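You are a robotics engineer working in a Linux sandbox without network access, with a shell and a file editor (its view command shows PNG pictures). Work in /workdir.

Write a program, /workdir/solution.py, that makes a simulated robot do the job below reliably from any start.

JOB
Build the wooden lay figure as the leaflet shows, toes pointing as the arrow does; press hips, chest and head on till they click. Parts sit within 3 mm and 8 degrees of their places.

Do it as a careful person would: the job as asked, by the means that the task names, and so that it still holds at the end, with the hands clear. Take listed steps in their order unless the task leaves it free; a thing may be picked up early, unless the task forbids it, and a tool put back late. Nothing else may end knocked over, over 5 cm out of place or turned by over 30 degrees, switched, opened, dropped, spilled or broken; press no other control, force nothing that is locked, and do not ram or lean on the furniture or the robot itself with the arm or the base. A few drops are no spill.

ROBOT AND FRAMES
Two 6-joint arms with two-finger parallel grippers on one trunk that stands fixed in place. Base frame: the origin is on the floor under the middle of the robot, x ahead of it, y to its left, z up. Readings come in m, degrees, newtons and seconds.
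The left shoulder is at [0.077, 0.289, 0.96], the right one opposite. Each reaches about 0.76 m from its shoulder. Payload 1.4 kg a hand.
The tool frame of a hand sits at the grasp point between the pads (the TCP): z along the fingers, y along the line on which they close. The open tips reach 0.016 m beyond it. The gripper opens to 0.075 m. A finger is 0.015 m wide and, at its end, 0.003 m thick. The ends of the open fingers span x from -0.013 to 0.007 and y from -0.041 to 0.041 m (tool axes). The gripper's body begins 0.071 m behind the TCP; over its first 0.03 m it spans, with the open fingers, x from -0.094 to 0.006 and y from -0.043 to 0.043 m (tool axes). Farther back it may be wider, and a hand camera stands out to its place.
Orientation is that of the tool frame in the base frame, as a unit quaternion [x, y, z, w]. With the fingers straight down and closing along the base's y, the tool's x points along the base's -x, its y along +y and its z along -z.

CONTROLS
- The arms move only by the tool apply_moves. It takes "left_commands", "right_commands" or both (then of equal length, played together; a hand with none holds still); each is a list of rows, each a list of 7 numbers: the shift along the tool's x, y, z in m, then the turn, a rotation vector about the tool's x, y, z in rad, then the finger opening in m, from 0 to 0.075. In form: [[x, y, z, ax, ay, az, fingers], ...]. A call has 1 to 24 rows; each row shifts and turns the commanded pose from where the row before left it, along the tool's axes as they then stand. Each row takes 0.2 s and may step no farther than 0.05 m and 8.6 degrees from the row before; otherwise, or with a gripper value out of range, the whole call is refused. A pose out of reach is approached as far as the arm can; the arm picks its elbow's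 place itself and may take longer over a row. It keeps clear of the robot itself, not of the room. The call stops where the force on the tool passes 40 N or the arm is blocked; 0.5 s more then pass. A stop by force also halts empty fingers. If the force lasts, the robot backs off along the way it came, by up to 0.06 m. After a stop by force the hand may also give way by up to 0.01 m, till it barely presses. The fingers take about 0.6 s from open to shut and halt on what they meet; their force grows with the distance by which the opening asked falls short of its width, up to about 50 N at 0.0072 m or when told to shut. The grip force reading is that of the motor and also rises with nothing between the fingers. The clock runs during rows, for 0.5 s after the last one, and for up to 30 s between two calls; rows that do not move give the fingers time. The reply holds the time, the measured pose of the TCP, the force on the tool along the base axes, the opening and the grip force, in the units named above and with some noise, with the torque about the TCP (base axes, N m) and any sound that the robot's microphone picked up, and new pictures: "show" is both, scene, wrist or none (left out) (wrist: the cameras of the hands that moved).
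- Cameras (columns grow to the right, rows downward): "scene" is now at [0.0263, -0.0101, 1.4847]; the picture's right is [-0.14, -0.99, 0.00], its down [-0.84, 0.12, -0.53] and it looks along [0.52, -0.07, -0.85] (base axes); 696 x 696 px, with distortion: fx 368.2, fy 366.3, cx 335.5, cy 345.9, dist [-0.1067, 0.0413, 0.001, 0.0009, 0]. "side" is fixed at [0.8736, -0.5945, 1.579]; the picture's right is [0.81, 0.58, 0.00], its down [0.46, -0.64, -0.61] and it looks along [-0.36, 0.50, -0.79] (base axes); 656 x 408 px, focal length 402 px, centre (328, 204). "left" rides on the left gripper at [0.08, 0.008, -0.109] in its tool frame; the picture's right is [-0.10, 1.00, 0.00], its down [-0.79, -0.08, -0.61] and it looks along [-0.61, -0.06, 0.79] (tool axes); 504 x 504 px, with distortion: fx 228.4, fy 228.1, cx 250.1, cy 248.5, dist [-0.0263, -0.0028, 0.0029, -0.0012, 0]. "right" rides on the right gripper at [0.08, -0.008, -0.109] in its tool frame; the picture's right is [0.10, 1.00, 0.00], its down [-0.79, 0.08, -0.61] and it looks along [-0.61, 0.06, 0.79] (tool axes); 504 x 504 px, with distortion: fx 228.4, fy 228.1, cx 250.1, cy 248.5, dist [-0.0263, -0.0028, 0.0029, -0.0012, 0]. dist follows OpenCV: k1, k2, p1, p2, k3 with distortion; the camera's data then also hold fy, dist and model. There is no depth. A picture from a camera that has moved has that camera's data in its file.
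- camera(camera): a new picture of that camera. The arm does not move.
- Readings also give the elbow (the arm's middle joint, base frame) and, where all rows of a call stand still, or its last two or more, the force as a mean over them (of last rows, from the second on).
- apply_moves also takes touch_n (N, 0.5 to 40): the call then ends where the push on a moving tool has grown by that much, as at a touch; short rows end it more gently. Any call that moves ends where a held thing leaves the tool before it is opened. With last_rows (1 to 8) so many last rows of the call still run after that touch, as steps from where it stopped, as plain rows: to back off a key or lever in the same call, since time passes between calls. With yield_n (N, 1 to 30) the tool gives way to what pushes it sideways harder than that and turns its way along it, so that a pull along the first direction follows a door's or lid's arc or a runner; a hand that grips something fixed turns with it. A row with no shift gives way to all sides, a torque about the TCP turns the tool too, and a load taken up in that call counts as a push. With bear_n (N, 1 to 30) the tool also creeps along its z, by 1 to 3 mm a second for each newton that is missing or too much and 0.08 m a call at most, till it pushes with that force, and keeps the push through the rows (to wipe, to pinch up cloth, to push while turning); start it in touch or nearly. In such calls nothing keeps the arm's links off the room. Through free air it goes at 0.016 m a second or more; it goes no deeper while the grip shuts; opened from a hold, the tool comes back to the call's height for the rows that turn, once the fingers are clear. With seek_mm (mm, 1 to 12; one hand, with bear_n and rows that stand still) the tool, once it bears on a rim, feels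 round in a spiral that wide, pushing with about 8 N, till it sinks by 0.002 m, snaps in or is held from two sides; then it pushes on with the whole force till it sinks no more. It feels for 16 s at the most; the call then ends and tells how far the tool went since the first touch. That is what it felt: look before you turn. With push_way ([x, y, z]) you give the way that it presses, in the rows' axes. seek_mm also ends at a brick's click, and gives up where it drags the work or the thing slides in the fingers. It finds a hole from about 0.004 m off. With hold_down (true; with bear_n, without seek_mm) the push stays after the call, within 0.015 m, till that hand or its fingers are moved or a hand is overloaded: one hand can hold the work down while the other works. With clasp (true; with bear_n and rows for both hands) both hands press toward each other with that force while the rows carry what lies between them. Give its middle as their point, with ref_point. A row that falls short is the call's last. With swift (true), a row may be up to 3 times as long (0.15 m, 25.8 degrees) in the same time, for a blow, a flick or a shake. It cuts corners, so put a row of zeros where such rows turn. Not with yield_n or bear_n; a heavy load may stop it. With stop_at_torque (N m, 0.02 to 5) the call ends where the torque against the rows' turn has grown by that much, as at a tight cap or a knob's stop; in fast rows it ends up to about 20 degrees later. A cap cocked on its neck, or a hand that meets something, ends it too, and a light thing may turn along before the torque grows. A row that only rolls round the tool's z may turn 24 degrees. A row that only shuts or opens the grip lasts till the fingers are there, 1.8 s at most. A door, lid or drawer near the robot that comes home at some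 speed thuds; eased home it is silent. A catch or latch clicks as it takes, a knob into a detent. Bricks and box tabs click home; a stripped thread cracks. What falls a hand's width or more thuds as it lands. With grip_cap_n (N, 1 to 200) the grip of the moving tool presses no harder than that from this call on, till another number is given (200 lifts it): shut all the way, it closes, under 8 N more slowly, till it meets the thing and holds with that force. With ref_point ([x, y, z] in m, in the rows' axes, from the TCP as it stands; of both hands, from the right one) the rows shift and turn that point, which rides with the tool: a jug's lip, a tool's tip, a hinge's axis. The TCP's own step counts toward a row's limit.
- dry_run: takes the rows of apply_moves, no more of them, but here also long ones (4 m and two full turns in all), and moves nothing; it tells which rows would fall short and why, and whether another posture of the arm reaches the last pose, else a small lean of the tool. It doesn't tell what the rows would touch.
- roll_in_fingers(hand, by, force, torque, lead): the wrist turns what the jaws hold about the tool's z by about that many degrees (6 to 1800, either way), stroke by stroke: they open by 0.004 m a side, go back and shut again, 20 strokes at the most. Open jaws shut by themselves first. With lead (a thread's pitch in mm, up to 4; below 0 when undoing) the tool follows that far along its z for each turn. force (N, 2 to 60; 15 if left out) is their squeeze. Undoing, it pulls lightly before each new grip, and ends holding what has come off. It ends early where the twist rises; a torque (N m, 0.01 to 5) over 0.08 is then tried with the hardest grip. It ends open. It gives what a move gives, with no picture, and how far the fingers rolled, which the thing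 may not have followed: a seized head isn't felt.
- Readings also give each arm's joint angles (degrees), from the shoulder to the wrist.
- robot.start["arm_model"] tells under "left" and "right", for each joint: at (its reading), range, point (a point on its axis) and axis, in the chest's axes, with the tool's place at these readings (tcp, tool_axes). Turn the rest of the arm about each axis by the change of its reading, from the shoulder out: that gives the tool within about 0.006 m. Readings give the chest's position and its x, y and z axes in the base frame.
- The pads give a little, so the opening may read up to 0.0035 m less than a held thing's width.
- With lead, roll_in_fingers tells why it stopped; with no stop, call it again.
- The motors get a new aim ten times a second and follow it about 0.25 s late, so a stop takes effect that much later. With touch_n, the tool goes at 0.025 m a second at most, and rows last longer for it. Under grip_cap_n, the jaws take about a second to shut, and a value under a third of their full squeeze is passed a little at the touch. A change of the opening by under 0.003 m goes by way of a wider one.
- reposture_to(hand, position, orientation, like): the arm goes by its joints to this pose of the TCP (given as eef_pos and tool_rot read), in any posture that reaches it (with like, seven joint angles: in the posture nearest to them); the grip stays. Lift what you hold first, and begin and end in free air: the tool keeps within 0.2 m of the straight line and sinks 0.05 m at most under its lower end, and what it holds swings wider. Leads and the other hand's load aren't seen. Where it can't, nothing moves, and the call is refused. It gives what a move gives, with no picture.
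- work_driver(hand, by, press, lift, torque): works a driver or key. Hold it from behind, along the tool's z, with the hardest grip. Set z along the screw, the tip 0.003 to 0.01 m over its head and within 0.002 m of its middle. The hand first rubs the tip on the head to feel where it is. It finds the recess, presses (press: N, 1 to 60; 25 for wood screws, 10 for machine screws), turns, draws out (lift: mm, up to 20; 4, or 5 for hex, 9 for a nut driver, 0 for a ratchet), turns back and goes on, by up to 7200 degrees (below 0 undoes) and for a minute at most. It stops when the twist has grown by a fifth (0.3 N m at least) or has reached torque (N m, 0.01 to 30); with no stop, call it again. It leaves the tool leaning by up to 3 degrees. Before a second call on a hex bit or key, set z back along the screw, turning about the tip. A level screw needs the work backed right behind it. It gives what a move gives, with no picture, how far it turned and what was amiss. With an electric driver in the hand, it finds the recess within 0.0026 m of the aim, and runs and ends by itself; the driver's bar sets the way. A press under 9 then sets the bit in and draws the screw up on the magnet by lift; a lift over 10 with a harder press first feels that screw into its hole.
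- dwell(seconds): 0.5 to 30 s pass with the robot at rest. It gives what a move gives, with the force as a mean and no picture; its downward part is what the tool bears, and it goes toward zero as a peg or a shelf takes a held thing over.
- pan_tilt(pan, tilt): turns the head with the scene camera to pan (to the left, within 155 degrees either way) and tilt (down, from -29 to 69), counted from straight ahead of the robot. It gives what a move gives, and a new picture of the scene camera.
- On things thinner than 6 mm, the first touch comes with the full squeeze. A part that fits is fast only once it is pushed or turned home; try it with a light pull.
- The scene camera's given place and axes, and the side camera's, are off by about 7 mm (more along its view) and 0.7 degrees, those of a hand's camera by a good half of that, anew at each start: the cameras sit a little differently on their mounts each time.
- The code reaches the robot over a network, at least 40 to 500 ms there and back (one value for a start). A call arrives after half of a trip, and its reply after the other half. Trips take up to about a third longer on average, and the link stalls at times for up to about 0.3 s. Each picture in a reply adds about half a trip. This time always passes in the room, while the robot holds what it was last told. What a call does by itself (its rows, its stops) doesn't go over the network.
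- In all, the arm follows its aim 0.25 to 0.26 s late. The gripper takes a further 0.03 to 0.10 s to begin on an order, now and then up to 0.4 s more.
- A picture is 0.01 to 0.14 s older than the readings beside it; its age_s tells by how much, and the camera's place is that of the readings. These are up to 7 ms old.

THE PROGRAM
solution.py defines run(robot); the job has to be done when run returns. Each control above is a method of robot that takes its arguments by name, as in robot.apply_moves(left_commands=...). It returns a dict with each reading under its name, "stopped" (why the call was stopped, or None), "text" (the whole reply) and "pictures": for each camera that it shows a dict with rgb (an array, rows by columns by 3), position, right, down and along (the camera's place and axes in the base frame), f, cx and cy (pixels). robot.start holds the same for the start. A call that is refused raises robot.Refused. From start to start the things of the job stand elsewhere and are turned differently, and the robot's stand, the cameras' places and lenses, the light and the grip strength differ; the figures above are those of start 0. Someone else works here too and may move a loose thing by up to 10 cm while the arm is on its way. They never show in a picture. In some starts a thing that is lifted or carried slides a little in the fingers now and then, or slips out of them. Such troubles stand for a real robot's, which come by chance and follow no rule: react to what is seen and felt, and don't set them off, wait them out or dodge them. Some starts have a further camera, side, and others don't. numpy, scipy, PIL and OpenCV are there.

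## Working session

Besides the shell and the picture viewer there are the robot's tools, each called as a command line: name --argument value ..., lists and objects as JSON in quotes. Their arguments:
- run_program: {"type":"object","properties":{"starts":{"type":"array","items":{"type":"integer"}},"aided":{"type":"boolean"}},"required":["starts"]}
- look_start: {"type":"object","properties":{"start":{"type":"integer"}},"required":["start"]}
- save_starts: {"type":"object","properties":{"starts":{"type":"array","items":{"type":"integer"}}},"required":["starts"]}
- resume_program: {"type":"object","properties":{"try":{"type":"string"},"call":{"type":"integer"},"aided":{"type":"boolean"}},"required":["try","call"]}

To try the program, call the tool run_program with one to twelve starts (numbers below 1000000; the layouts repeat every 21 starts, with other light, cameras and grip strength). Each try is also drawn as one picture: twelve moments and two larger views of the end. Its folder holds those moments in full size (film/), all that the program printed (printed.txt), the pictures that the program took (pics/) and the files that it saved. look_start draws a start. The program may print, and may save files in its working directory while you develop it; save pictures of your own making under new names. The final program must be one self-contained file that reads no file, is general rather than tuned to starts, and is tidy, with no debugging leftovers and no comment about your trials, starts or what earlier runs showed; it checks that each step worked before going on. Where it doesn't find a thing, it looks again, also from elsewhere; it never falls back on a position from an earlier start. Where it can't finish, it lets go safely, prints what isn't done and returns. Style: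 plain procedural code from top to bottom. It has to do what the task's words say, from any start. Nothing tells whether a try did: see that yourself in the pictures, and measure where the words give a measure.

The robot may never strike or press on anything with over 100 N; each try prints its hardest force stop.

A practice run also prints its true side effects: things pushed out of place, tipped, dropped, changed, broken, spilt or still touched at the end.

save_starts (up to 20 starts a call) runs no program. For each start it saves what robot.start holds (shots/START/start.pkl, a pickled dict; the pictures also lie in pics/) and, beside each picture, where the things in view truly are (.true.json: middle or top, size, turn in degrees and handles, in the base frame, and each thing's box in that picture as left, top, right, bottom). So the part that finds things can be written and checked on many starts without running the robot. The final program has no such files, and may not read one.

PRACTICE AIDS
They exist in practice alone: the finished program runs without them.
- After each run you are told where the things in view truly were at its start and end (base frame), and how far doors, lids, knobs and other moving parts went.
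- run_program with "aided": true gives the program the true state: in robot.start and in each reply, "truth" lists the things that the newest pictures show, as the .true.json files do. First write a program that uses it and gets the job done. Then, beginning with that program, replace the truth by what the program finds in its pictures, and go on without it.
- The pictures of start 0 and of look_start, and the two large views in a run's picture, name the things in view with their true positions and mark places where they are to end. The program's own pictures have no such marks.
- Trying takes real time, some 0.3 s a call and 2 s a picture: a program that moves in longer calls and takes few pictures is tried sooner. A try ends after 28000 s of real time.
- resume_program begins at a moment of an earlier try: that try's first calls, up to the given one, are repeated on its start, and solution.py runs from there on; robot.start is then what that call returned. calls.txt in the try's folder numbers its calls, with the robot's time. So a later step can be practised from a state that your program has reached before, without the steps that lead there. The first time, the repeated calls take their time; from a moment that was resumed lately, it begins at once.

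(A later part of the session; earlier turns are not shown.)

```bash
cd /workdir; wc -l src/*.py; cat src/10_head.py src/20_parts.py src/30_arm.py
```

```text
  126 src/10_head.py
   85 src/20_parts.py
   89 src/30_arm.py
  151 src/40_filter.py
  283 src/50_measure.py
   38 src/55_mat.py
  124 src/57_recognise.py
  129 src/60_space.py
  140 src/65_motion.py
  162 src/70_plan.py
  109 src/75_survey.py
  240 src/80_act.py
   50 src/90_run.py
 1726 total
"""Builds the wooden lay figure on its stand.

One Kalman filter holds the errors of the arms and cameras and the pose of every part, and is fed with the
outlines of the parts in the pictures. One hand threads a part while the other hand's camera watches from the side.
Poses are 4x4 matrices in the base frame; lengths are in metres, angles in radians, unless a name says otherwise.
"""
import re
from functools import partial
from types import SimpleNamespace as Record

import cv2
import numpy as np
from scipy.ndimage import maximum_filter
from scipy.sparse.csgraph import dijkstra
from scipy.spatial import ConvexHull
from scipy.spatial.transform import Rotation

MM, DEG = 1e-3, np.pi / 180
X, Y, Z = 0, 1, 2
UP = np.array([0., 0., 1.])
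HANDS = ('left', 'right')
OTHER = {'left': 'right', 'right': 'left'}
SIDE = {'left': 1, 'right': -1}
MAT_TOP, TABLE_TOP = .739, .730
MAT_SIZE = np.array([.55, .84])
SIX_SIDES = np.r_[np.eye(3), -np.eye(3)]
NOTHING = np.zeros((0, 4))
LIGHT, DARK, BARE, BLACK, GREY, SOMBRE = range(6)

world = Record()


class Setback(Exception):
    """A step did not work; the caller looks at the scene again and goes on from what it finds."""


class NoWay(Setback):
    """An arm has no way to go where it should; nothing has moved."""


# ---------------------------------------------------------------------------------------------------- geometry

def norm(v):
    return np.sqrt(np.sum(np.square(v), axis=-1))


def unit(v):
    return v / (norm(v)[..., None] + 1e-12)


def grid(*axes):
    return np.stack(np.meshgrid(*axes, indexing='ij'), -1).reshape(-1, len(axes)).astype(float)


def shift(*v):
    v = np.asarray(v[0] if len(v) == 1 else v, float)
    T = np.tile(np.eye(4), v.shape[:-1] + (1, 1))
    T[..., :3, 3] = v
    return T


def turn(axis, angle):
    i, j = (axis + 1) % 3, (axis + 2) % 3
    T = np.tile(np.eye(4), np.shape(angle) + (1, 1))
    T[..., i, i] = T[..., j, j] = np.cos(angle)
    T[..., j, i] = np.sin(angle)
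    T[..., i, j] = -T[..., j, i]
    return T


def nudged(T, step):
    """T shifted by step[:3] and turned about its own origin by the rotation vector step[3:]."""
    out = T.copy()
    out[:3, :3] = cv2.Rodrigues(np.array(step[3:], float))[0] @ T[:3, :3]
    out[:3, 3] += step[:3]
    return out


def difference(A, B):
    """The step that nudges B into A."""
    return np.r_[A[:3, 3] - B[:3, 3], Rotation.from_matrix(A[:3, :3] @ B[:3, :3].T).as_rotvec()]


def inverse(T):
    out = np.zeros_like(T)
    out[..., :3, :3] = np.swapaxes(T[..., :3, :3], -1, -2)
    out[..., :3, 3:] = -out[..., :3, :3] @ T[..., :3, 3:]
    out[..., 3, 3] = 1
    return out


def apply(T, points):
    return points @ np.swapaxes(T[..., :3, :3], -1, -2) + (T[..., None, :3, 3] if np.ndim(points) > 1 else T[..., :3, 3])


def heading(v):
    return np.arctan2(v[..., Y], v[..., X])


def wrap(angle, period=2 * np.pi):
    return (angle + period / 2) % period - period / 2


def on_plane(x, y, yaw, z=MAT_TOP):
    return shift(np.stack(np.broadcast_arrays(x, y, z), -1)) @ turn(Z, yaw)


def facets(points, bevels):
    """Planes (outward normal, offset) of the convex hull, with further planes that touch it from the given sides."""
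    return np.unique(np.round(np.r_[ConvexHull(points).equations, np.c_[bevels, -(points @ bevels.T).max(0)]], 5), axis=0)


def moved(T, spheres):
    centres = apply(T, spheres[:, :3])
    return np.concatenate([centres, np.broadcast_to(spheres[:, 3:], centres.shape[:-1] + (1,))], -1)


def sphere_gap(a, b):
    return (norm(a[..., None, :3] - b[:, :3]) - a[..., 3:] - b[:, 3]).min((-1, -2), initial=1.)


def chain(a, b, radius, gap):
    """Spheres (x, y, z, radius) along a line."""
    n = int(norm(np.subtract(b, a)) / gap) + 2
    return np.c_[np.linspace(a, b, n), np.full(n, radius)]


# ---------------------------------------------------------------------------------------------------- the parts
# Each part's frame has its origin at the mouth of its bore and z along the bore. The figure faces -y.

def lathe(radii, heights, squash=1., sides=24):
    """Vertices of a turned piece. Millimetres in, metres out; a pair of heights is spread evenly."""
    z = np.linspace(*heights, len(radii)) if len(heights) == 2 else heights
    a = np.arange(sides) * 2 * np.pi / sides
    return np.array([(r * np.cos(t), r * np.sin(t) * squash, h) for r, h in zip(radii, z) for t in a]) * MM


def ball(centre, radius):
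    a = np.linspace(.15, np.pi - .15, 11)
    return lathe(radius * np.sin(a), -radius * np.cos(a)) + centre


def spheres_in(points):
    """A few spheres that fill a convex piece to within 2 mm of its surface."""
    planes = facets(points, SIX_SIDES)
    step = max(1.5 * MM, np.ptp(points, axis=0).max() / 30)
    cells = grid(*[(a + b) / 2 + step * np.arange(-n, n + 1) for a, b in zip(points.min(0), points.max(0))
                   for n in [int((b - a) / 2 / step)]])
    depth = -np.max([cells @ p[:3] + p[3] for p in planes], axis=0)
    inner = np.c_[cells, depth][depth > .55 * depth.max()]
    skin = np.r_[cells[(depth > 0) & (depth < step)], points[::3]]
    covers = np.array([norm(skin - s[:3]) < s[3] + 2 * MM for s in inner])
    chosen = []
    while covers.sum(1).max() > len(skin) / 300:
        chosen.append(covers.sum(1).argmax())
        covers = covers[:, ~covers[chosen[-1]]]
    return inner[chosen] + [0, 0, 0, .5 * MM]


def shape(pieces, ways, grips, leans=((X, 90),), rods=(), pins=(), flips=False):
    """ways: how many turns about z look alike (0: any). grips: (point in mm, azimuths in degrees or None, width).
    leans: the ways it can lie other than upright (axis, degrees). flips: whether it is the same upside down."""
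    points = np.vstack([p for _, p in pieces])
    spheres = [spheres_in(p) for m, p in pieces if m != BARE]
    spheres += [chain(a, b, r, 2 * r) for a, b, r in list(rods) + list(pins)]
    return Record(pieces=pieces, ways=ways, grips=grips, leans=leans, rods=rods, flips=flips, points=points,
                  spheres=np.vstack(spheres), height=points[:, Z].max(), middle=(points.min(0) + points.max(0)) / 2)


FOOT_SECTIONS = [(12, 3.5, 3.2, 7), (8, 6.4, 5.4, 12.5), (1, 7.3, 6.5, 13), (-6, 7.8, 6.2, 13), (-12, 8.1, 7, 10.8),
                 (-18, 8.3, 8.1, 7.8), (-24, 6.4, 5.6, 6.6), (-30, 3.6, 3.6, 4.8)]
FOOT = np.array([(s * w, y, z) for y, low, high, top in FOOT_SECTIONS for s in (-1, 1)
                 for w, z in ((low, 0), (low, top / 2), (high, top))]) * MM
ARROW = np.array([(-11.5, -36.5, 20), (11.5, -36.5, 20), (0, -52.5, 20)]) * MM
LEG_RODS = [shift(s * .018, 0, .020) for s in (-1, 1)]
ARM_RODS = [shift(s * .0329, 0, .043) @ turn(Y, s * 28 * DEG) for s in (-1, 1)]
LEG_ROD_LENGTH, ARM_ROD_LENGTH, ROD_RADIUS = .143, .097, .002
CROSSWISE = (0, 90, 180, 270)

SHAPES = {
    'stand': shape([(DARK, lathe([62, 62, 56.5], [5.5, 14.3, 20.2], sides=72)), (BARE, ARROW)], 1,
                   [((s * 18, 0, 148), None, 4) for s in (-1, 1)], (),
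                   rods=[(T[:3, 3], apply(T, UP * LEG_ROD_LENGTH), ROD_RADIUS) for T in LEG_RODS]),
    'foot': shape([(LIGHT, FOOT)], 1, [((0, y, z), (90, 270), 16) for y, z in ((2, 7), (-6, 7), (-15, 5.5))],
                  ((Y, 90), (Y, -90), (Y, 180))),
    'shin': shape([(LIGHT, lathe([5.5, 6.1, 6.7, 7.2, 7.6, 8.05, 8.2, 7.8, 6.3], [0, 49.2]))], 0, [((0, 0, 33), None, 17)]),
    'knee': shape([(DARK, lathe([5.2, 6.6, 7.6, 8.1, 8.3, 8.1, 7.6, 6.6, 5.2], [0, 14]))], 0, [((0, 0, 7), None, 17)],
                  flips=True),
    'thigh': shape([(LIGHT, lathe([6.6, 7.6, 8.6, 9.4, 10, 10.5, 10.5, 9.9, 8.3], [0, 54.2]))], 0, [((0, 0, 36), None, 22)]),
    'hips': shape([(LIGHT, lathe([23.7, 26.8, 29.5, 29.8, 29.6, 28, 25, 21.8, 10.5], [0, 30], .55, 40))], 2,
                  [((0, 0, 45), CROSSWISE, 6), ((0, 0, 14), (0, 180), 33)], pins=[(UP * .03, UP * .054, .0035)]),
    'waist': shape([(DARK, lathe([8.7, 10.6, 11.8, 12.5, 12.8, 12.5, 11.8, 10.6, 8.7], [0, 13.7]))], 0,
                   [((0, 0, 7), None, 26)], ((X, 45), (X, 90)), flips=True),
    'chest': shape([(LIGHT, lathe([18.3, 21, 24.5, 27, 28.5, 28.8, 27.3, 14.3], [0, 7.7, 15.4, 23, 30.7, 38.4, 46, 53.3], .6, 40))]
                   + [(DARK, ball(T[:3, 3], 9.4)) for T in ARM_RODS], 2,
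                   [((0, 0, 39), (0, 180), 34.5), ((0, 0, 60), None, 5)],
                   rods=[(apply(T, UP * .009), apply(T, UP * ARM_ROD_LENGTH), ROD_RADIUS) for T in ARM_RODS],
                   pins=[(UP * .053, UP * .062, .0025)]),
    'head': shape([(LIGHT, lathe([6, 8.8, 10.8, 12.6, 13.6, 13.3, 11.3, 8.1, 4.2],
                                 [13, 14.5, 18, 23.3, 29.6, 35.8, 41.1, 44.7, 46])),
                   (DARK, lathe([7.5, 6.4], [0, 14]))], 0, [((0, 0, 31), None, 27)]),
    'upper arm': shape([(LIGHT, lathe([6.2, 7.2, 7.8, 7.85, 7.85, 7.65, 7.3, 6.8, 6.3], [0, 31.3])),
                        (DARK, lathe([4.9, 6.7, 7.1, 6.7, 5.2], [31.3, 42]))], 0,
                       [((0, 0, 18), None, 16), ((0, 0, 36.5), None, 14)]),
    'forearm': shape([(LIGHT, lathe([5.7, 6.6, 6.8, 6.7, 6.4, 6, 5.7, 5.2, 4.7], [0, 35.2]))], 0,
                     [((0, 0, 17), None, 13), ((0, 0, 29), None, 11)]),
    'hand': shape([(LIGHT, lathe([5.4, 6.5, 7.9, 8.5, 8.9, 8.6, 8.05, 6.7, 3.2], [0, 29.2], .75))], 2,
                  [((0, 0, 16), None, 16)]),
}
KIT = ['stand', 'hips', 'waist', 'chest', 'head'] + 2 * ['foot', 'shin', 'knee', 'thigh', 'upper arm', 'forearm', 'hand']


# ---------------------------------------------------------------------------------------------------- the arms

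SHOULDER = {h: np.array([.06, .3 * SIDE[h], .96]) for h in HANDS}
LINKS = [shift(0, 0, 0), shift(.02, 0, 0), shift(0, 0, .264), shift(-.06, 0, .2449), shift(0, 0, .074), shift(0, 0, 0)]
AXES = (Z, Y, Y, Y, X, Z)
TOOL = np.array([.0439, 0, .1663])
LOWEST, HIGHEST = np.array([-140, -85, 18, -88, -88, -118]) * DEG, np.array([140, 100, 170, 88, 88, 118]) * DEG
STIFFNESS = np.array([80., 80., 80., 10., 10., 10.])
LENS = {h: np.array([.08, .008 * SIDE[h], -.109]) for h in HANDS}
WIDEST = .075


def frames(hand, q):
    """Poses of the six joints and, last, of the tool."""
    T, out = shift(SHOULDER[hand]), []
    for j in range(6):
        T = T @ LINKS[j] @ turn(AXES[j], q[..., j])
        out.append(T)
    return np.stack(out + [T @ shift(TOOL)], -3)


def joint_twists(F):
    """For each joint, the velocity of the base frame's origin and the spin that it gives the tool."""
    spin = F[range(6), :3, AXES]
    return np.c_[np.cross(F[:6, :3, 3], spin), spin].T


def joints_for(hand, T):
    """Joint angles for tool poses; NaN where the arm is too short."""
    wrist = T[..., :3, 3] - T[..., :3, :3] @ TOOL - SHOULDER[hand]
    swing = heading(wrist)
    M = turn(Z, -swing) @ T
    pitch = wrap(np.arctan2(M[..., 0, 2], M[..., 2, 2]) - np.pi / 2) + np.pi / 2
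    upper, fore, bend = LINKS[2][Z, 3], norm(LINKS[3][:3, 3]), np.arctan2(-LINKS[3][X, 3], LINKS[3][Z, 3])
    r = norm(wrist[..., :2]) - LINKS[1][X, 3] - LINKS[4][Z, 3] * np.sin(pitch)
    z = wrist[..., Z] - LINKS[4][Z, 3] * np.cos(pitch)
    cosine = (r * r + z * z - upper ** 2 - fore ** 2) / (2 * upper * fore)
    elbow = np.arccos(np.where(abs(cosine) <= 1, cosine, np.nan))
    lift = np.arctan2(r, z) - np.arctan2(fore * np.sin(elbow), upper + fore * np.cos(elbow))
    return np.stack([swing, lift, elbow + bend, pitch - lift - elbow - bend, -np.arcsin(np.clip(M[..., 1, 2], -1, 1)),
                     np.arctan2(M[..., 1, 0], M[..., 1, 1])], -1)


def aimed(azimuth, tilt):
    """Tool orientation with the fingers tilted from straight down toward an azimuth, closing horizontally."""
    return turn(Z, azimuth) @ turn(Y, np.pi - tilt)


def slab(*sections, bevels=SIX_SIDES):
    """A convex piece from sections (z, x from, x to, y from, y to) in mm; returns its corners and planes."""
    corners = np.array([(x, y, z) for z, x0, x1, y0, y1 in sections for x in (x0, x1) for y in (y0, y1)]) * MM
    return corners, facets(corners, bevels)


FINGER = [slab((16, -5.5, 5.5, 0, 3), (2, -17, 6, 0, 5.5), bevels=unit(grid([-1, 0, 1], [-1, 0, 1], [.45, 1.3]))),
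          slab((2, -17, 6, 0, 5.5), (-42, -53, 6, 0, 24)),
          slab((-42, -53, 6, 0, 24), (-64, -76, 7, 0, 28), (-72, -90, 7, 0, 28))]
HAND_BODY = [slab((-66, -94, 7, -48, 48), (-102, -94, 7, -48, 48)), slab((-100, -76, -12, -32, 32), (-200, -76, -12, -32, 32))]
CAMERA = {h: [slab(*[(z, x0, x1, 8 * SIDE[h] - 14, 8 * SIDE[h] + 14) for z, x0, x1 in
                     ((-100, 84, 88), (-116, 64, 101), (-123, 66, 104), (-139, 80, 84))]),
              slab((-104, 0, 75, -10, 10), (-128, 0, 85, -10, 10))] for h in HANDS}


def hand_pieces(hand, opening, camera=True):
    """The convex pieces (corners, planes) of a gripper in its tool frame."""
    pieces = []
    for s in (-1, 1):
        for corners, planes in FINGER:
            planes = planes * [1, s, 1, 1]
            planes[:, 3] -= planes[:, Y] * s * opening / 2
            pieces.append((corners * [1, s, 1] + [0, s * opening / 2, 0], planes))
    return pieces + HAND_BODY + (CAMERA[hand] if camera else [])


ARM_PIECES = [(1, slab((-40, -42, 42, -50, 50), (300, -42, 42, -50, 50))),
              (2, slab((-40, -60, 40, -42, 42), (30, -100, 40, -42, 42), (280, -95, -25, -42, 42))),
              (3, slab((-35, -40, 50, -45, 45), (112, -40, 50, -45, 45)))]


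def arm_spheres(hand, F, opening):
    """An arm with the joint poses F as coarse spheres, from the fingers back to the shoulder."""
    side = [[(-.001, s * opening / 2, .008, .01), (-.009, s * (opening / 2 + .006), -.012, .017),
             (-.018, s * (opening / 2 + .01), -.04, .03), (-.016, s * .035, -.078, .035), (-.07, s * .035, -.078, .035)]
            for s in (-1, 1)]
    local = [(6, np.vstack(side)), (6, chain(LENS[hand] + [.007, 0, -.01], (0, 0, -.11), .022, .03)),
             (6, chain((-.044, 0, -.1), (-.044, 0, -.16), .04, .04)), (3, chain((0, 0, .074), (0, 0, 0), .055, .08)),
             (2, chain((-.06, 0, .245), (-.03, 0, .02), .055, .05)), (1, chain((0, 0, .264), (0, 0, 0), .06, .06))]
    return np.concatenate([moved(F[..., i, :, :], spheres) for i, spheres in local], -2)
```

```bash
cd /workdir; cat src/40_filter.py src/50_measure.py src/55_mat.py
```

```text
# ---------------------------------------------------------------------------------------------------- the estimate
# The state holds each arm's joint offsets, joint plays and tool error, each camera's mount, and a small step
# for each thing, counted in the axes of what carries it: the room, a hand or another thing.

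OFFSETS, PLAYS, TOOLS = {'left': 0, 'right': 24}, {'left': 6, 'right': 30}, {'left': 12, 'right': 36}
MOUNTS = {'left': 18, 'right': 42, 'scene': 48}
PLAY = np.array([.15, .15, .15, .25, .25, .25]) * DEG


def six(at):
    return slice(at, at + 6)


def spread(mm, degrees):
    return np.r_[np.ones(3) * mm * MM, np.ones(3) * degrees * DEG]


ARM_DOUBT = np.r_[np.array([1.2, 1.2, 1.2, 2.5, 2.5, 3]) * DEG, PLAY, spread(3, .3), spread(3.5, .5)]
ROBOT_DOUBT = np.r_[ARM_DOUBT, ARM_DOUBT, spread(7, .7)]


def start_estimate():
    world.x, world.P = np.zeros(len(ROBOT_DOUBT)), np.diag(ROBOT_DOUBT ** 2)
    world.things, world.mat = [new_thing(kind) for kind in KIT], new_thing('mat')


def new_thing(kind):
    world.x, world.P = np.pad(world.x, (0, 6)), np.pad(world.P, (0, 6))
    return Record(kind=kind, shape=SHAPES.get(kind), at=len(world.x) - 6, parent=None, T=np.eye(4), state='lost',
                  failed_grips=[])


def true_joints(hand, joints=None):
    return (joints or world.joints)[hand] + world.x[six(OFFSETS[hand])] + world.x[six(PLAYS[hand])]


def tool_error(hand):
    return nudged(np.eye(4), world.x[six(TOOLS[hand])])


def true_frames(hand, q):
    F = frames(hand, q)
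    F[..., -1, :, :] = F[..., -1, :, :] @ tool_error(hand)
    return F


def solve(hand, T):
    """True joint angles that bring the true tool to these poses."""
    return joints_for(hand, T @ inverse(tool_error(hand)))


def pose(body, joints=None):
    """Pose of the room (None), a hand (its name), a thing or a seat."""
    if body is None:
        return np.eye(4)
    if isinstance(body, str):
        return true_frames(body, true_joints(body, joints))[-1]
    return pose(body.parent, joints) @ nudged(body.T, world.x[six(body.at)])


def carried(J, at, axes, origin):
    """Adds to a Jacobian the six states that shift and turn a body along given axes."""
    J[:, six(at)] = np.block([[axes, np.cross(origin, axes.T).T], [np.zeros((3, 3)), axes]])
    return J


def jacobian(body, joints):
    """How the body's twist depends on the state."""
    if body is None or isinstance(body, str):
        J = np.zeros((6, len(world.x)))
        if body:
            F = frames(body, true_joints(body, joints))
            J[:, six(OFFSETS[body])] = J[:, six(PLAYS[body])] = joint_twists(F)
            carried(J, TOOLS[body], F[-1, :3, :3], F[-1, :3, 3])
        return J
    return carried(jacobian(body.parent, joints), body.at, pose(body.parent, joints)[:3, :3], pose(body, joints)[:3, 3])


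def anchor(thing, state, parent, T, sigma, pivot=None):
    """Starts a thing's estimate afresh at the pose T."""
    thing.state, thing.parent, thing.T = state, parent, inverse(pose(parent)) @ T
    s = six(thing.at)
    world.x[s] = world.P[s] = world.P[:, s] = 0
    loosen(thing, sigma, pivot)


def loosen(thing, sigma, pivot=None):
    """The thing may have shifted, and turned about a pivot, in the frame of what carries it."""
    A = np.eye(6)
    if pivot is not None:
        A[:3, 3:] = np.cross(pivot - thing.T[:3, 3], np.eye(3)).T
    world.P[six(thing.at), six(thing.at)] += A * sigma ** 2 @ A.T


def age_play(hand, travel):
    """What is known of an arm's play fades as its joints travel."""
    keep = np.exp(-norm(travel) / (25 * DEG)) * (.7 + .3 * np.exp(-abs(travel) / DEG))
    s = six(PLAYS[hand])
    world.x[s] *= keep
    world.P[s] *= keep[:, None]
    world.P[:, s] *= keep
    world.P[s, s] += np.diag((1 - keep ** 2) * PLAY ** 2)


def present():
    return [t for t in world.things if t.state != 'lost']


def held(hand):
    return next((t for t in world.things if t.state == 'held' and t.parent == hand), None)


def present_spheres(ignore=()):
    return np.vstack([NOTHING] + [moved(pose(t), t.shape.spheres) for t in present() if not any(t is i for i in ignore)])


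def place_camera(view):
    """Sets the view's camera pose, its Jacobian and the pieces that may hide things, from the state."""
    hand = view.camera if view.camera in HANDS else None
    carrier = pose(hand, view.joints)
    view.T = carrier @ nudged(world.mount[hand] if hand else view.given, world.x[six(MOUNTS[view.camera])])
    view.J = carried(jacobian(hand, view.joints), MOUNTS[view.camera], carrier[:3, :3], view.T[:3, 3])
    view.screens = [(pose(world.mat), LEAFLET)] if world.mat.state != 'lost' else []
    for h in HANDS:
        F = true_frames(h, true_joints(h, view.joints))
        view.screens += [(F[-1], piece) for piece in hand_pieces(h, view.opening[h], h != hand)]
        view.screens += [(F[i], piece) for i, piece in ARM_PIECES if h != hand]


def fuse(views, sense, rounds):
    """Iterated Kalman update. sense(view, round) yields, piece by piece, what carries the piece, its points,
    the picture directions in which they were measured, the offsets found, their weights and the piece's common error."""
    start, identity = world.x.copy(), np.eye(len(world.x))
    for k in range(rounds):
        H, g = np.zeros_like(world.P), np.zeros_like(world.x)
        for view in views:
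            place_camera(view)
            for relative, points, normals, offsets, weights, common in sense(view, k):
                A = np.c_[pixel_rates(view, points, normals), offsets]
                B = np.c_[normals, np.ones(len(points))] * common
                AB = (A.T * weights) @ B
                M = (A.T * weights) @ A - AB @ np.linalg.solve((B.T * weights) @ B + np.eye(3), AB.T)
                H += relative.T @ M[:6, :6] @ relative
                g += relative.T @ M[:6, 6]
        gain = np.linalg.solve(identity + world.P @ H, world.P)
        world.x = start + gain @ (g + H @ (world.x - start))
    world.P = (gain + gain.T) / 2
    for view in views:
        place_camera(view)


# ---------------------------------------------------------------------------------------------------- pictures

LEAFLET = slab((0, 72, 260, -20, 412), (285, 170, 182, -20, 412))
FINGERTIP = np.array([(5.6, 0, 16), (5.6, 3, 16), (-5.3, 0, 16), (6, 0, 4), (6, 4.9, 4), (-9.3, 0, 12), (-16.5, 0, 4)]) * MM
FINGER_SIDE = np.r_[FINGER[0][0], FINGER[1][0]]
EDGE_COLOURS = np.array([[1, 1, 0], [0, -2, .3], [-1, 1, 0]])
EDGE_SHRINK = .4


def camera_pose(picture):
    T = shift(picture['position'])
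    T[:3, :3] = Rotation.from_matrix(np.array([picture['right'], picture['down'], picture['along']]).T).as_matrix()
    return T


def new_view(camera, picture):
    view = Record(camera=camera, rgb=np.ascontiguousarray(picture['rgb'], np.uint8), given=camera_pose(picture),
                  focal=np.array([picture['f'], picture.get('fy', picture['f'])]),
                  centre=np.array([picture['cx'], picture['cy']]), warp=np.array(picture.get('dist', np.zeros(5)), float),
                  joints=dict(world.joints), opening=dict(world.opening))
    place_camera(view)
    return view


def project(view, points):
    local = (points - view.T[:3, 3]) @ view.T[:3, :3]
    x, y = (local[:, :2] / np.maximum(local[:, 2:], 1e-3)).T
    k1, k2, p1, p2 = view.warp[:4]
    r2 = np.minimum(x * x + y * y, 3)
    g = 1 + k1 * r2 + k2 * r2 * r2
    bent = np.stack([x * g + 2 * p1 * x * y + p2 * (r2 + 2 * x * x), y * g + p1 * (r2 + 2 * y * y) + 2 * p2 * x * y], 1)
    return bent * view.focal + view.centre, local[:, 2]


def to_level(view, pixels, z):
    """Where the rays of these pixels meet a level plane, at 2 m at the farthest."""
    K = np.array([[view.focal[0], 0, view.centre[0]], [0, view.focal[1], view.centre[1]], [0, 0, 1]])
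    flat = cv2.undistortPoints(np.array(pixels, float).reshape(-1, 1, 2), K, view.warp)[:, 0]
    rays = unit(np.c_[flat, np.ones(len(flat))]) @ view.T[:3, :3].T
    drop = view.T[Z, 3] - z
    return view.T[:3, 3] + rays * (drop / np.maximum(-rays[:, Z], drop / 2))[:, None]


def pixel_rates(view, points, normals):
    """Pixels that each point travels along its normal for a twist of its body against the camera."""
    local = (points - view.T[:3, 3]) @ view.T[:3, :3]
    n = normals * view.focal / local[:, 2:]
    rate = np.c_[n, -(n * local[:, :2]).sum(1) / local[:, 2]] @ view.T[:3, :3].T
    return np.c_[rate, np.cross(points, rate)]


def sample(image, pixels):
    flat = pixels.reshape(-1, 2).astype(np.float32)
    rows = np.pad(flat, ((0, 1024 - len(flat) % 1024), (0, 0))).reshape(-1, 1024, 2)
    values = cv2.remap(image, rows, None, cv2.INTER_LINEAR, borderMode=cv2.BORDER_REPLICATE)
    return values.reshape(-1, *image.shape[2:])[:len(flat)].reshape(pixels.shape[:-1] + image.shape[2:]).astype(np.float32)


def in_picture(view, pixels, border=4):
    return ((pixels > border) & (pixels < np.array(view.rgb.shape[1::-1]) - 1 - border)).all(-1)


def screened(eye, points, screens, margin):
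    """Which points lie behind one of the convex pieces, seen from the eye."""
    out = np.zeros(len(points), bool)
    rays = (points - eye).T.astype(np.float32)
    for T, (_, planes) in screens:
        normals = planes[:, :3] @ T[:3, :3].T
        start = (normals @ (eye - T[:3, 3]) + planes[:, 3] - margin).astype(np.float32)
        rate = normals.astype(np.float32) @ rays
        facing = start > 0
        if facing.any():
            enter = (start[facing, None] / np.maximum(-rate[facing], 1e-9)).max(0)
            out |= (enter < 1) & (start[~facing, None] + np.minimum(enter, 1) * rate[~facing] <= 0).all(0)
    return out


def visible(view, points, margin=1.5 * MM):
    pixels, depth = project(view, points)
    ok = in_picture(view, pixels) & (depth > .02)
    ok[ok] = ~screened(view.T[:3, 3], points[ok], view.screens, margin)
    return ok


def mat_colours(view):
    points = apply(pose(world.mat), grid(np.arange(-.24, .05, .008), np.arange(-.38, .38, .008), [0]))
    return sample(view.rgb, project(view, points[visible(view, points, .01)])[0]) + 3


def balance(views):
    """Takes each camera's colour cast from the grey mat."""
    for camera in {v.camera for v in views}:
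        colours = np.vstack([mat_colours(v) for v in views if v.camera == camera])
        if len(colours) > 100:
            world.tint[camera] = np.median(colours[:, 1:2] / colours, axis=0)


def tones(view, blur=.7):
    """Logarithms of the red, green and blue of a picture, without its colour cast."""
    return np.log(cv2.GaussianBlur((view.rgb + np.float32(3)) * world.tint[view.camera].astype(np.float32), (0, 0), blur))


def classify(view):
    """Gives the view maps of how much each pixel looks like each of the materials."""
    r, g, b = cv2.split(tones(view))
    wood = np.clip((r - b - .14) / .22, 0, 1) * np.clip((r - g) / .06, 0, 1)
    dark = np.clip((r - 2 * g + b + .1) / .11, 0, 1)
    grey = np.median(np.r_[np.log(mat_colours(view)[:, 1]), g[::50, ::50].ravel()])
    black = np.clip((np.float32(grey) - g - .15) / .35, 0, 1)
    maps = [wood * (1 - dark / 2), wood * (1 + dark) / 2, 1 - wood, black, np.clip((r - g + .14) / .09, 0, 1)]
    view.material = (255 * np.array(maps + [np.maximum(wood * dark, black)])).astype(np.uint8)
    return view


def outline(view, points):
    """Evenly spaced points on the outline of a convex piece, or None if it is not in the picture."""
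    pixels, depth = project(view, points)
    if depth.min() < .015 or not in_picture(view, pixels).any():
        return None
    a = cv2.convexHull(pixels.astype(np.float32), returnPoints=False)[:, 0]
    b = np.roll(a, -1)
    sides = pixels[b] - pixels[a]
    lengths = norm(sides) + 1e-9
    normals = sides[:, ::-1] * [1, -1] / lengths[:, None]
    ends = np.cumsum(lengths)
    count = int(np.clip(ends[-1] / 2.5, 10, 70))
    along = (np.arange(count) + .5) * ends[-1] / count
    k = np.searchsorted(ends, along)
    part = (ends[k] - along) / lengths[k]
    part = (part / depth[a[k]] / (part / depth[a[k]] + (1 - part) / depth[b[k]]))[:, None]
    rim = points[a[k]] * part + points[b[k]] * (1 - part)
    return Record(points=rim, pixels=project(view, rim)[0], normals=normals[k], hull=pixels[a],
                  lines=np.c_[normals, -(normals * pixels[a]).sum(1)])


def beyond(piece, pixels):
    """How many pixels outside an outline these pixels lie."""
    return (pixels @ piece.lines[:, :2].T + piece.lines[:, 2]).max(1)


def find_edges(view, pixels, normals, reach, material):
    """Offsets along the normals at which the material ends, and which of them are plain to see."""
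    t = np.arange(-2 * int(reach + 3.5), 2 * int(reach + 3.5) + 1) / 2
    spots = pixels[:, None] + normals[:, None] * t[:, None]
    colour = sample(view.rgb, spots) * world.tint[view.camera] @ EDGE_COLOURS
    made = sample(view.material[material], spots) / 255
    inside, outside = (made[:, :-12] + made[:, 2:-10]) / 2, (made[:, 10:-2] + made[:, 12:]) / 2
    contrast = (colour[:, 1:-11] + colour[:, 3:-9] - colour[:, 9:-3] - colour[:, 11:-1]) / 2
    slope = np.maximum(((colour[:, 5:-7] - colour[:, 7:-5]) * contrast).sum(2), 0)
    score = slope ** .35 * inside * np.maximum(inside - outside + .08, 0) * (1 - .4 * (t[6:-6] / (reach + 1)) ** 2)
    row, k = np.arange(len(pixels)), score.argmax(1)
    near = k[:, None] + np.arange(2, 11)
    step = colour[row[:, None], near - 1] - colour[row[:, None], near + 1]
    weight = np.maximum((step * contrast[row, k][:, None]).sum(2), 0) ** 2
    stark = norm(contrast[row, k]) > .4 * np.maximum(norm(colour[row, k + 2]), norm(colour[row, k + 10]))
    plain = (inside[row, k] > .5) & ((inside[row, k] - outside[row, k] > .2) | stark) & (norm(contrast[row, k]) > 8)
    return (weight * t[near]).sum(1) / (weight.sum(1) + 1e-6) + EDGE_SHRINK, plain


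def find_rod(view, pixels, normals, half_width, reach):
    """Offsets of the straight ridge that a rod makes near these pixels."""
    wing = int(round(2 * half_width + 3))
    n = int(2 * reach)
    t = np.arange(-n - wing, n + wing + 1) / 2
    spots = pixels[:, None, None] + normals[:, None, None] * t[:, None, None] \
        + (normals[:, ::-1] * [1, -1])[:, None, None] * np.arange(-3, 4, 1.5)[:, None]
    across = np.lib.stride_tricks.sliding_window_view(sample(view.rgb, spots).mean(2), 2 * wing + 1, axis=1)
    left, right = across[..., :1], across[..., -1:]
    core = max(wing - 4, 1)
    score = norm(np.moveaxis(across[..., wing - core:wing + core + 1] - (left + right) / 2, 2, 3)).mean(2) \
        - .6 * norm((left - right)[..., 0])
    row = np.arange(len(pixels))
    ends = grid(np.arange(2 * n + 1), np.arange(2 * n + 1))
    lines = np.round(np.linspace(ends[:, 0], ends[:, 1], len(pixels), axis=1)).astype(int)
    k = lines[(np.clip(score, 0, 40)[row, lines].mean(1) * (1 - .3 * (norm(ends - n) / (n + 1)) ** 2)).argmax()]
    ground = left + (right - left) * np.linspace(0, 1, 2 * wing + 1)
    weight = norm(np.swapaxes((across - ground)[row, k], 1, 2))
    weight = np.minimum(weight, .7 * weight.max(1, keepdims=True)) ** 2
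    return (k - n) / 2 + weight @ np.arange(-wing, wing + 1) / 2 / (weight.sum(1) + 1e-6), score[row, k] > 9


def features(view):
    """The outlines and rods that the view should show, each with the points that nothing hides."""
    found = []
    for thing in present():
        T = pose(thing, view.joints)
        for material, points in thing.shape.pieces:
            piece = outline(view, apply(T, points))
            if piece:
                piece.thing, piece.solid = thing, material != BARE
                piece.material = SOMBRE if material == DARK and thing.state == 'held' and thing.kind != 'stand' else material
                piece.ceiling = T[Z, 3] + thing.shape.height - MM if thing.kind == 'stand' else np.inf
                found.append(piece)
        for a, b, radius in thing.shape.rods:
            ends, depth = project(view, apply(T, np.array([a, b])))
            count = int(min(norm(ends[1] - ends[0]) / 8, 20))
            if count > 1 and depth.min() > .02:
                points = apply(T, np.linspace(a, b, 2 * count + 1)[1::2])
                pixels = project(view, points)[0]
                found.append(Record(thing=thing, material=None, solid=False, points=points, pixels=pixels,
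                                    normals=unit(np.gradient(pixels, axis=0))[:, ::-1] * [1, -1],
                                    half_width=radius * view.focal[0] / depth.mean()))
    if not found:
        return []
    points, pixels = np.vstack([f.points for f in found]), np.vstack([f.pixels for f in found])
    owner = np.repeat(np.arange(len(found)), [len(f.points) for f in found])
    clear, faint = visible(view, points), np.zeros(len(points), bool)
    for i, piece in enumerate(found):
        if piece.solid:
            near = clear & (owner != i) & ((pixels > piece.hull.min(0) - 3) & (pixels < piece.hull.max(0) + 3)).all(1)
            near[near] = beyond(piece, pixels[near]) < 2.5
            clear[near], faint[near] = points[near, Z] > piece.ceiling, True
        elif piece.material is None:
            near = clear & (owner != i) & np.array([f.material is None for f in found])[owner]
            across = ((pixels[near, None] - piece.pixels) * piece.normals).sum(2)
            clear[near] = ~((abs(across) < 2 * piece.half_width + 3) & (norm(pixels[near, None] - piece.pixels) < 12)).any(1)
    for i, f in enumerate(found):
        f.points, f.pixels, f.normals, f.faint = (a[clear[owner == i]] for a in (f.points, f.pixels, f.normals, faint[owner == i]))
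    return [f for f in found if len(f.points) > 2]


def fingertips(view):
    """The outlines of the camera's own fingertips if they are empty, and of the other hand's if they hold something."""
    found = []
    for hand in [h for h in HANDS if view.camera in HANDS and (h == view.camera) != bool(held(h))]:
        thing, tool = held(hand), pose(hand, view.joints)
        corners, root = (FINGER_SIDE, -.02) if thing else (FINGERTIP, .005)
        tips = [outline(view, apply(tool, (corners + [0, view.opening[hand] / 2, 0]) * [1, s, 1])) for s in (-1, 1)]
        load = thing and outline(view, apply(pose(thing, view.joints), thing.shape.points))
        for tip, twin in zip(tips, tips[::-1]) if all(tips) else ():
            keep = (apply(inverse(tool), tip.points)[:, Z] > root) & (beyond(twin, tip.pixels) > 0)
            keep &= (beyond(load, tip.pixels) > 2.5) & visible(view, tip.points, -.003) if load else True
            found.append(Record(thing=hand, material=BLACK, points=tip.points[keep], pixels=tip.pixels[keep],
                                normals=tip.normals[keep]))
    return [f for f in found if len(f.points) > 2]


def mat_edges(view):
    """The back and side edges of the mat as the view should show them."""
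    found = []
    for axis, s in (X, 1), (Y, 1), (Y, -1):
        T = pose(world.mat) @ turn(Z, heading(s * np.eye(2)[axis])) @ shift(MAT_SIZE[axis] / 2, 0, 0)
        side_shows = apply(inverse(T), view.T[:3, 3])[X] > 0
        points = apply(T, grid([0], np.linspace(-.48, .48, 40) * MAT_SIZE[1 - axis], [side_shows * (TABLE_TOP - MAT_TOP)]))
        points = points[visible(view, points, .01)]
        if len(points) > 4:
            pixels = project(view, points)[0]
            normals = unit(project(view, points + T[:3, Y] * MM)[0] - pixels)[:, ::-1] * [1, -1]
            normals *= np.sign(((project(view, points + T[:3, X] * MM)[0] - pixels) * normals).sum(1, keepdims=True))
            found.append(Record(thing=world.mat, material=GREY, points=points, pixels=pixels, normals=normals))
    return found


def fit_outlines(views, sources=(features, fingertips), rounds=5):
    """Updates the estimate from the views, and notes in each how much of every thing it showed and how well it fitted."""
    def sense(view, k):
        view.shown, view.fitted = np.zeros((2, len(world.x)))
        for f in [f for source in sources for f in source(view)]:
            relative = jacobian(f.thing, view.joints) - view.J
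            rates = pixel_rates(view, f.points, f.normals) @ relative
            doubt = np.sqrt(((rates @ world.P) * rates).sum(1).mean())
            reach = max(2., min(2.5 * doubt, max(14, .4 * np.ptp(f.pixels, axis=0).max())) * .6 ** k)
            if f.material is None:
                if reach > 4:
                    continue
                offsets, plain = find_rod(view, f.pixels, f.normals, f.half_width, reach)
            else:
                offsets, plain = find_edges(view, f.pixels, f.normals, reach, f.material)
            if f.material in (LIGHT, DARK, SOMBRE):
                view.shown[f.thing.at] += (plain | ~f.faint).sum()
                view.fitted[f.thing.at] += (plain & (abs(offsets) < 1.2)).sum()
            if plain.sum() > max(2, .25 * len(plain)):
                weights = plain / (1 + (3 * offsets / reach) ** 2) / (.2 * reach) ** 2 / np.sqrt(max(1, plain.sum() / 6))
                yield relative, f.points, f.normals, offsets, weights, np.array([.2, .2, .3 * (f.material is not None)])
    fuse(views, sense, rounds)


def support(thing, views):
    """How many outline points of the thing the views showed, and the share of them that fitted."""
    shown = sum(v.shown[thing.at] for v in views)
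    return shown, sum(v.fitted[thing.at] for v in views) / max(shown, 1)


# ---------------------------------------------------------------------------------------------------- the mat

def top_view(views, images, frame, xs, ys):
    """The mean of the images, laid out on a level grid; NaN where no view shows it."""
    points = apply(frame, grid(xs, ys, [0]))
    total, count = np.zeros((2, len(points)))
    for view, image in zip(views, images):
        shown = visible(view, points, .006)
        total += shown * sample(image, project(view, points)[0])
        count += shown
    return (total / np.where(count, count, np.nan)).reshape(len(xs), len(ys))


def find_mat(views, guess, yaws, span, cell):
    """Finds the grey mat by its edges against the greener table. Returns its pose and how plain the edges were."""
    greens = [np.subtract(*cv2.split(tones(v))[1::-1]) for v in views]
    (a, b), n, best = np.round(MAT_SIZE / 2 / cell).astype(int), int(span / cell), (-np.inf, guess)
    xs, ys = np.arange(-a - n - 2, a + n + 3) * cell, np.arange(-b - n - 2, b + n + 3) * cell
    for yaw in yaws:
        frame = guess @ turn(Z, yaw)
        green = top_view(views, greens, frame, xs, ys)
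        along_x, along_y = (np.nan_to_num(np.clip(np.roll(green, -1, k) + np.roll(green, -2, k) - np.roll(green, 1, k)
                                                  - np.roll(green, 2, k), -.25, .25)) for k in (X, Y))
        ends, sides = cv2.blur(along_x, (2 * b + 1, 1)), cv2.blur(along_y, (1, 2 * a + 1))
        score = np.roll(sides, -b, Y) - np.roll(sides, b, Y) + np.roll(ends, -a, X)
        score = score[a + 2:-a - 2, b + 2:-b - 2]
        i, j = np.unravel_index(score.argmax(), score.shape)
        best = max(best, (score.max(), frame @ shift((i - n) * cell, (j - n) * cell, 0)), key=lambda b: b[0])
    return best[::-1]


def on_mat(points, margin=0.):
    return (abs(apply(inverse(pose(world.mat)), points)[..., :2]) < MAT_SIZE / 2 + margin).all(-1)


def level(points):
    return np.where(on_mat(points), MAT_TOP, TABLE_TOP)
```

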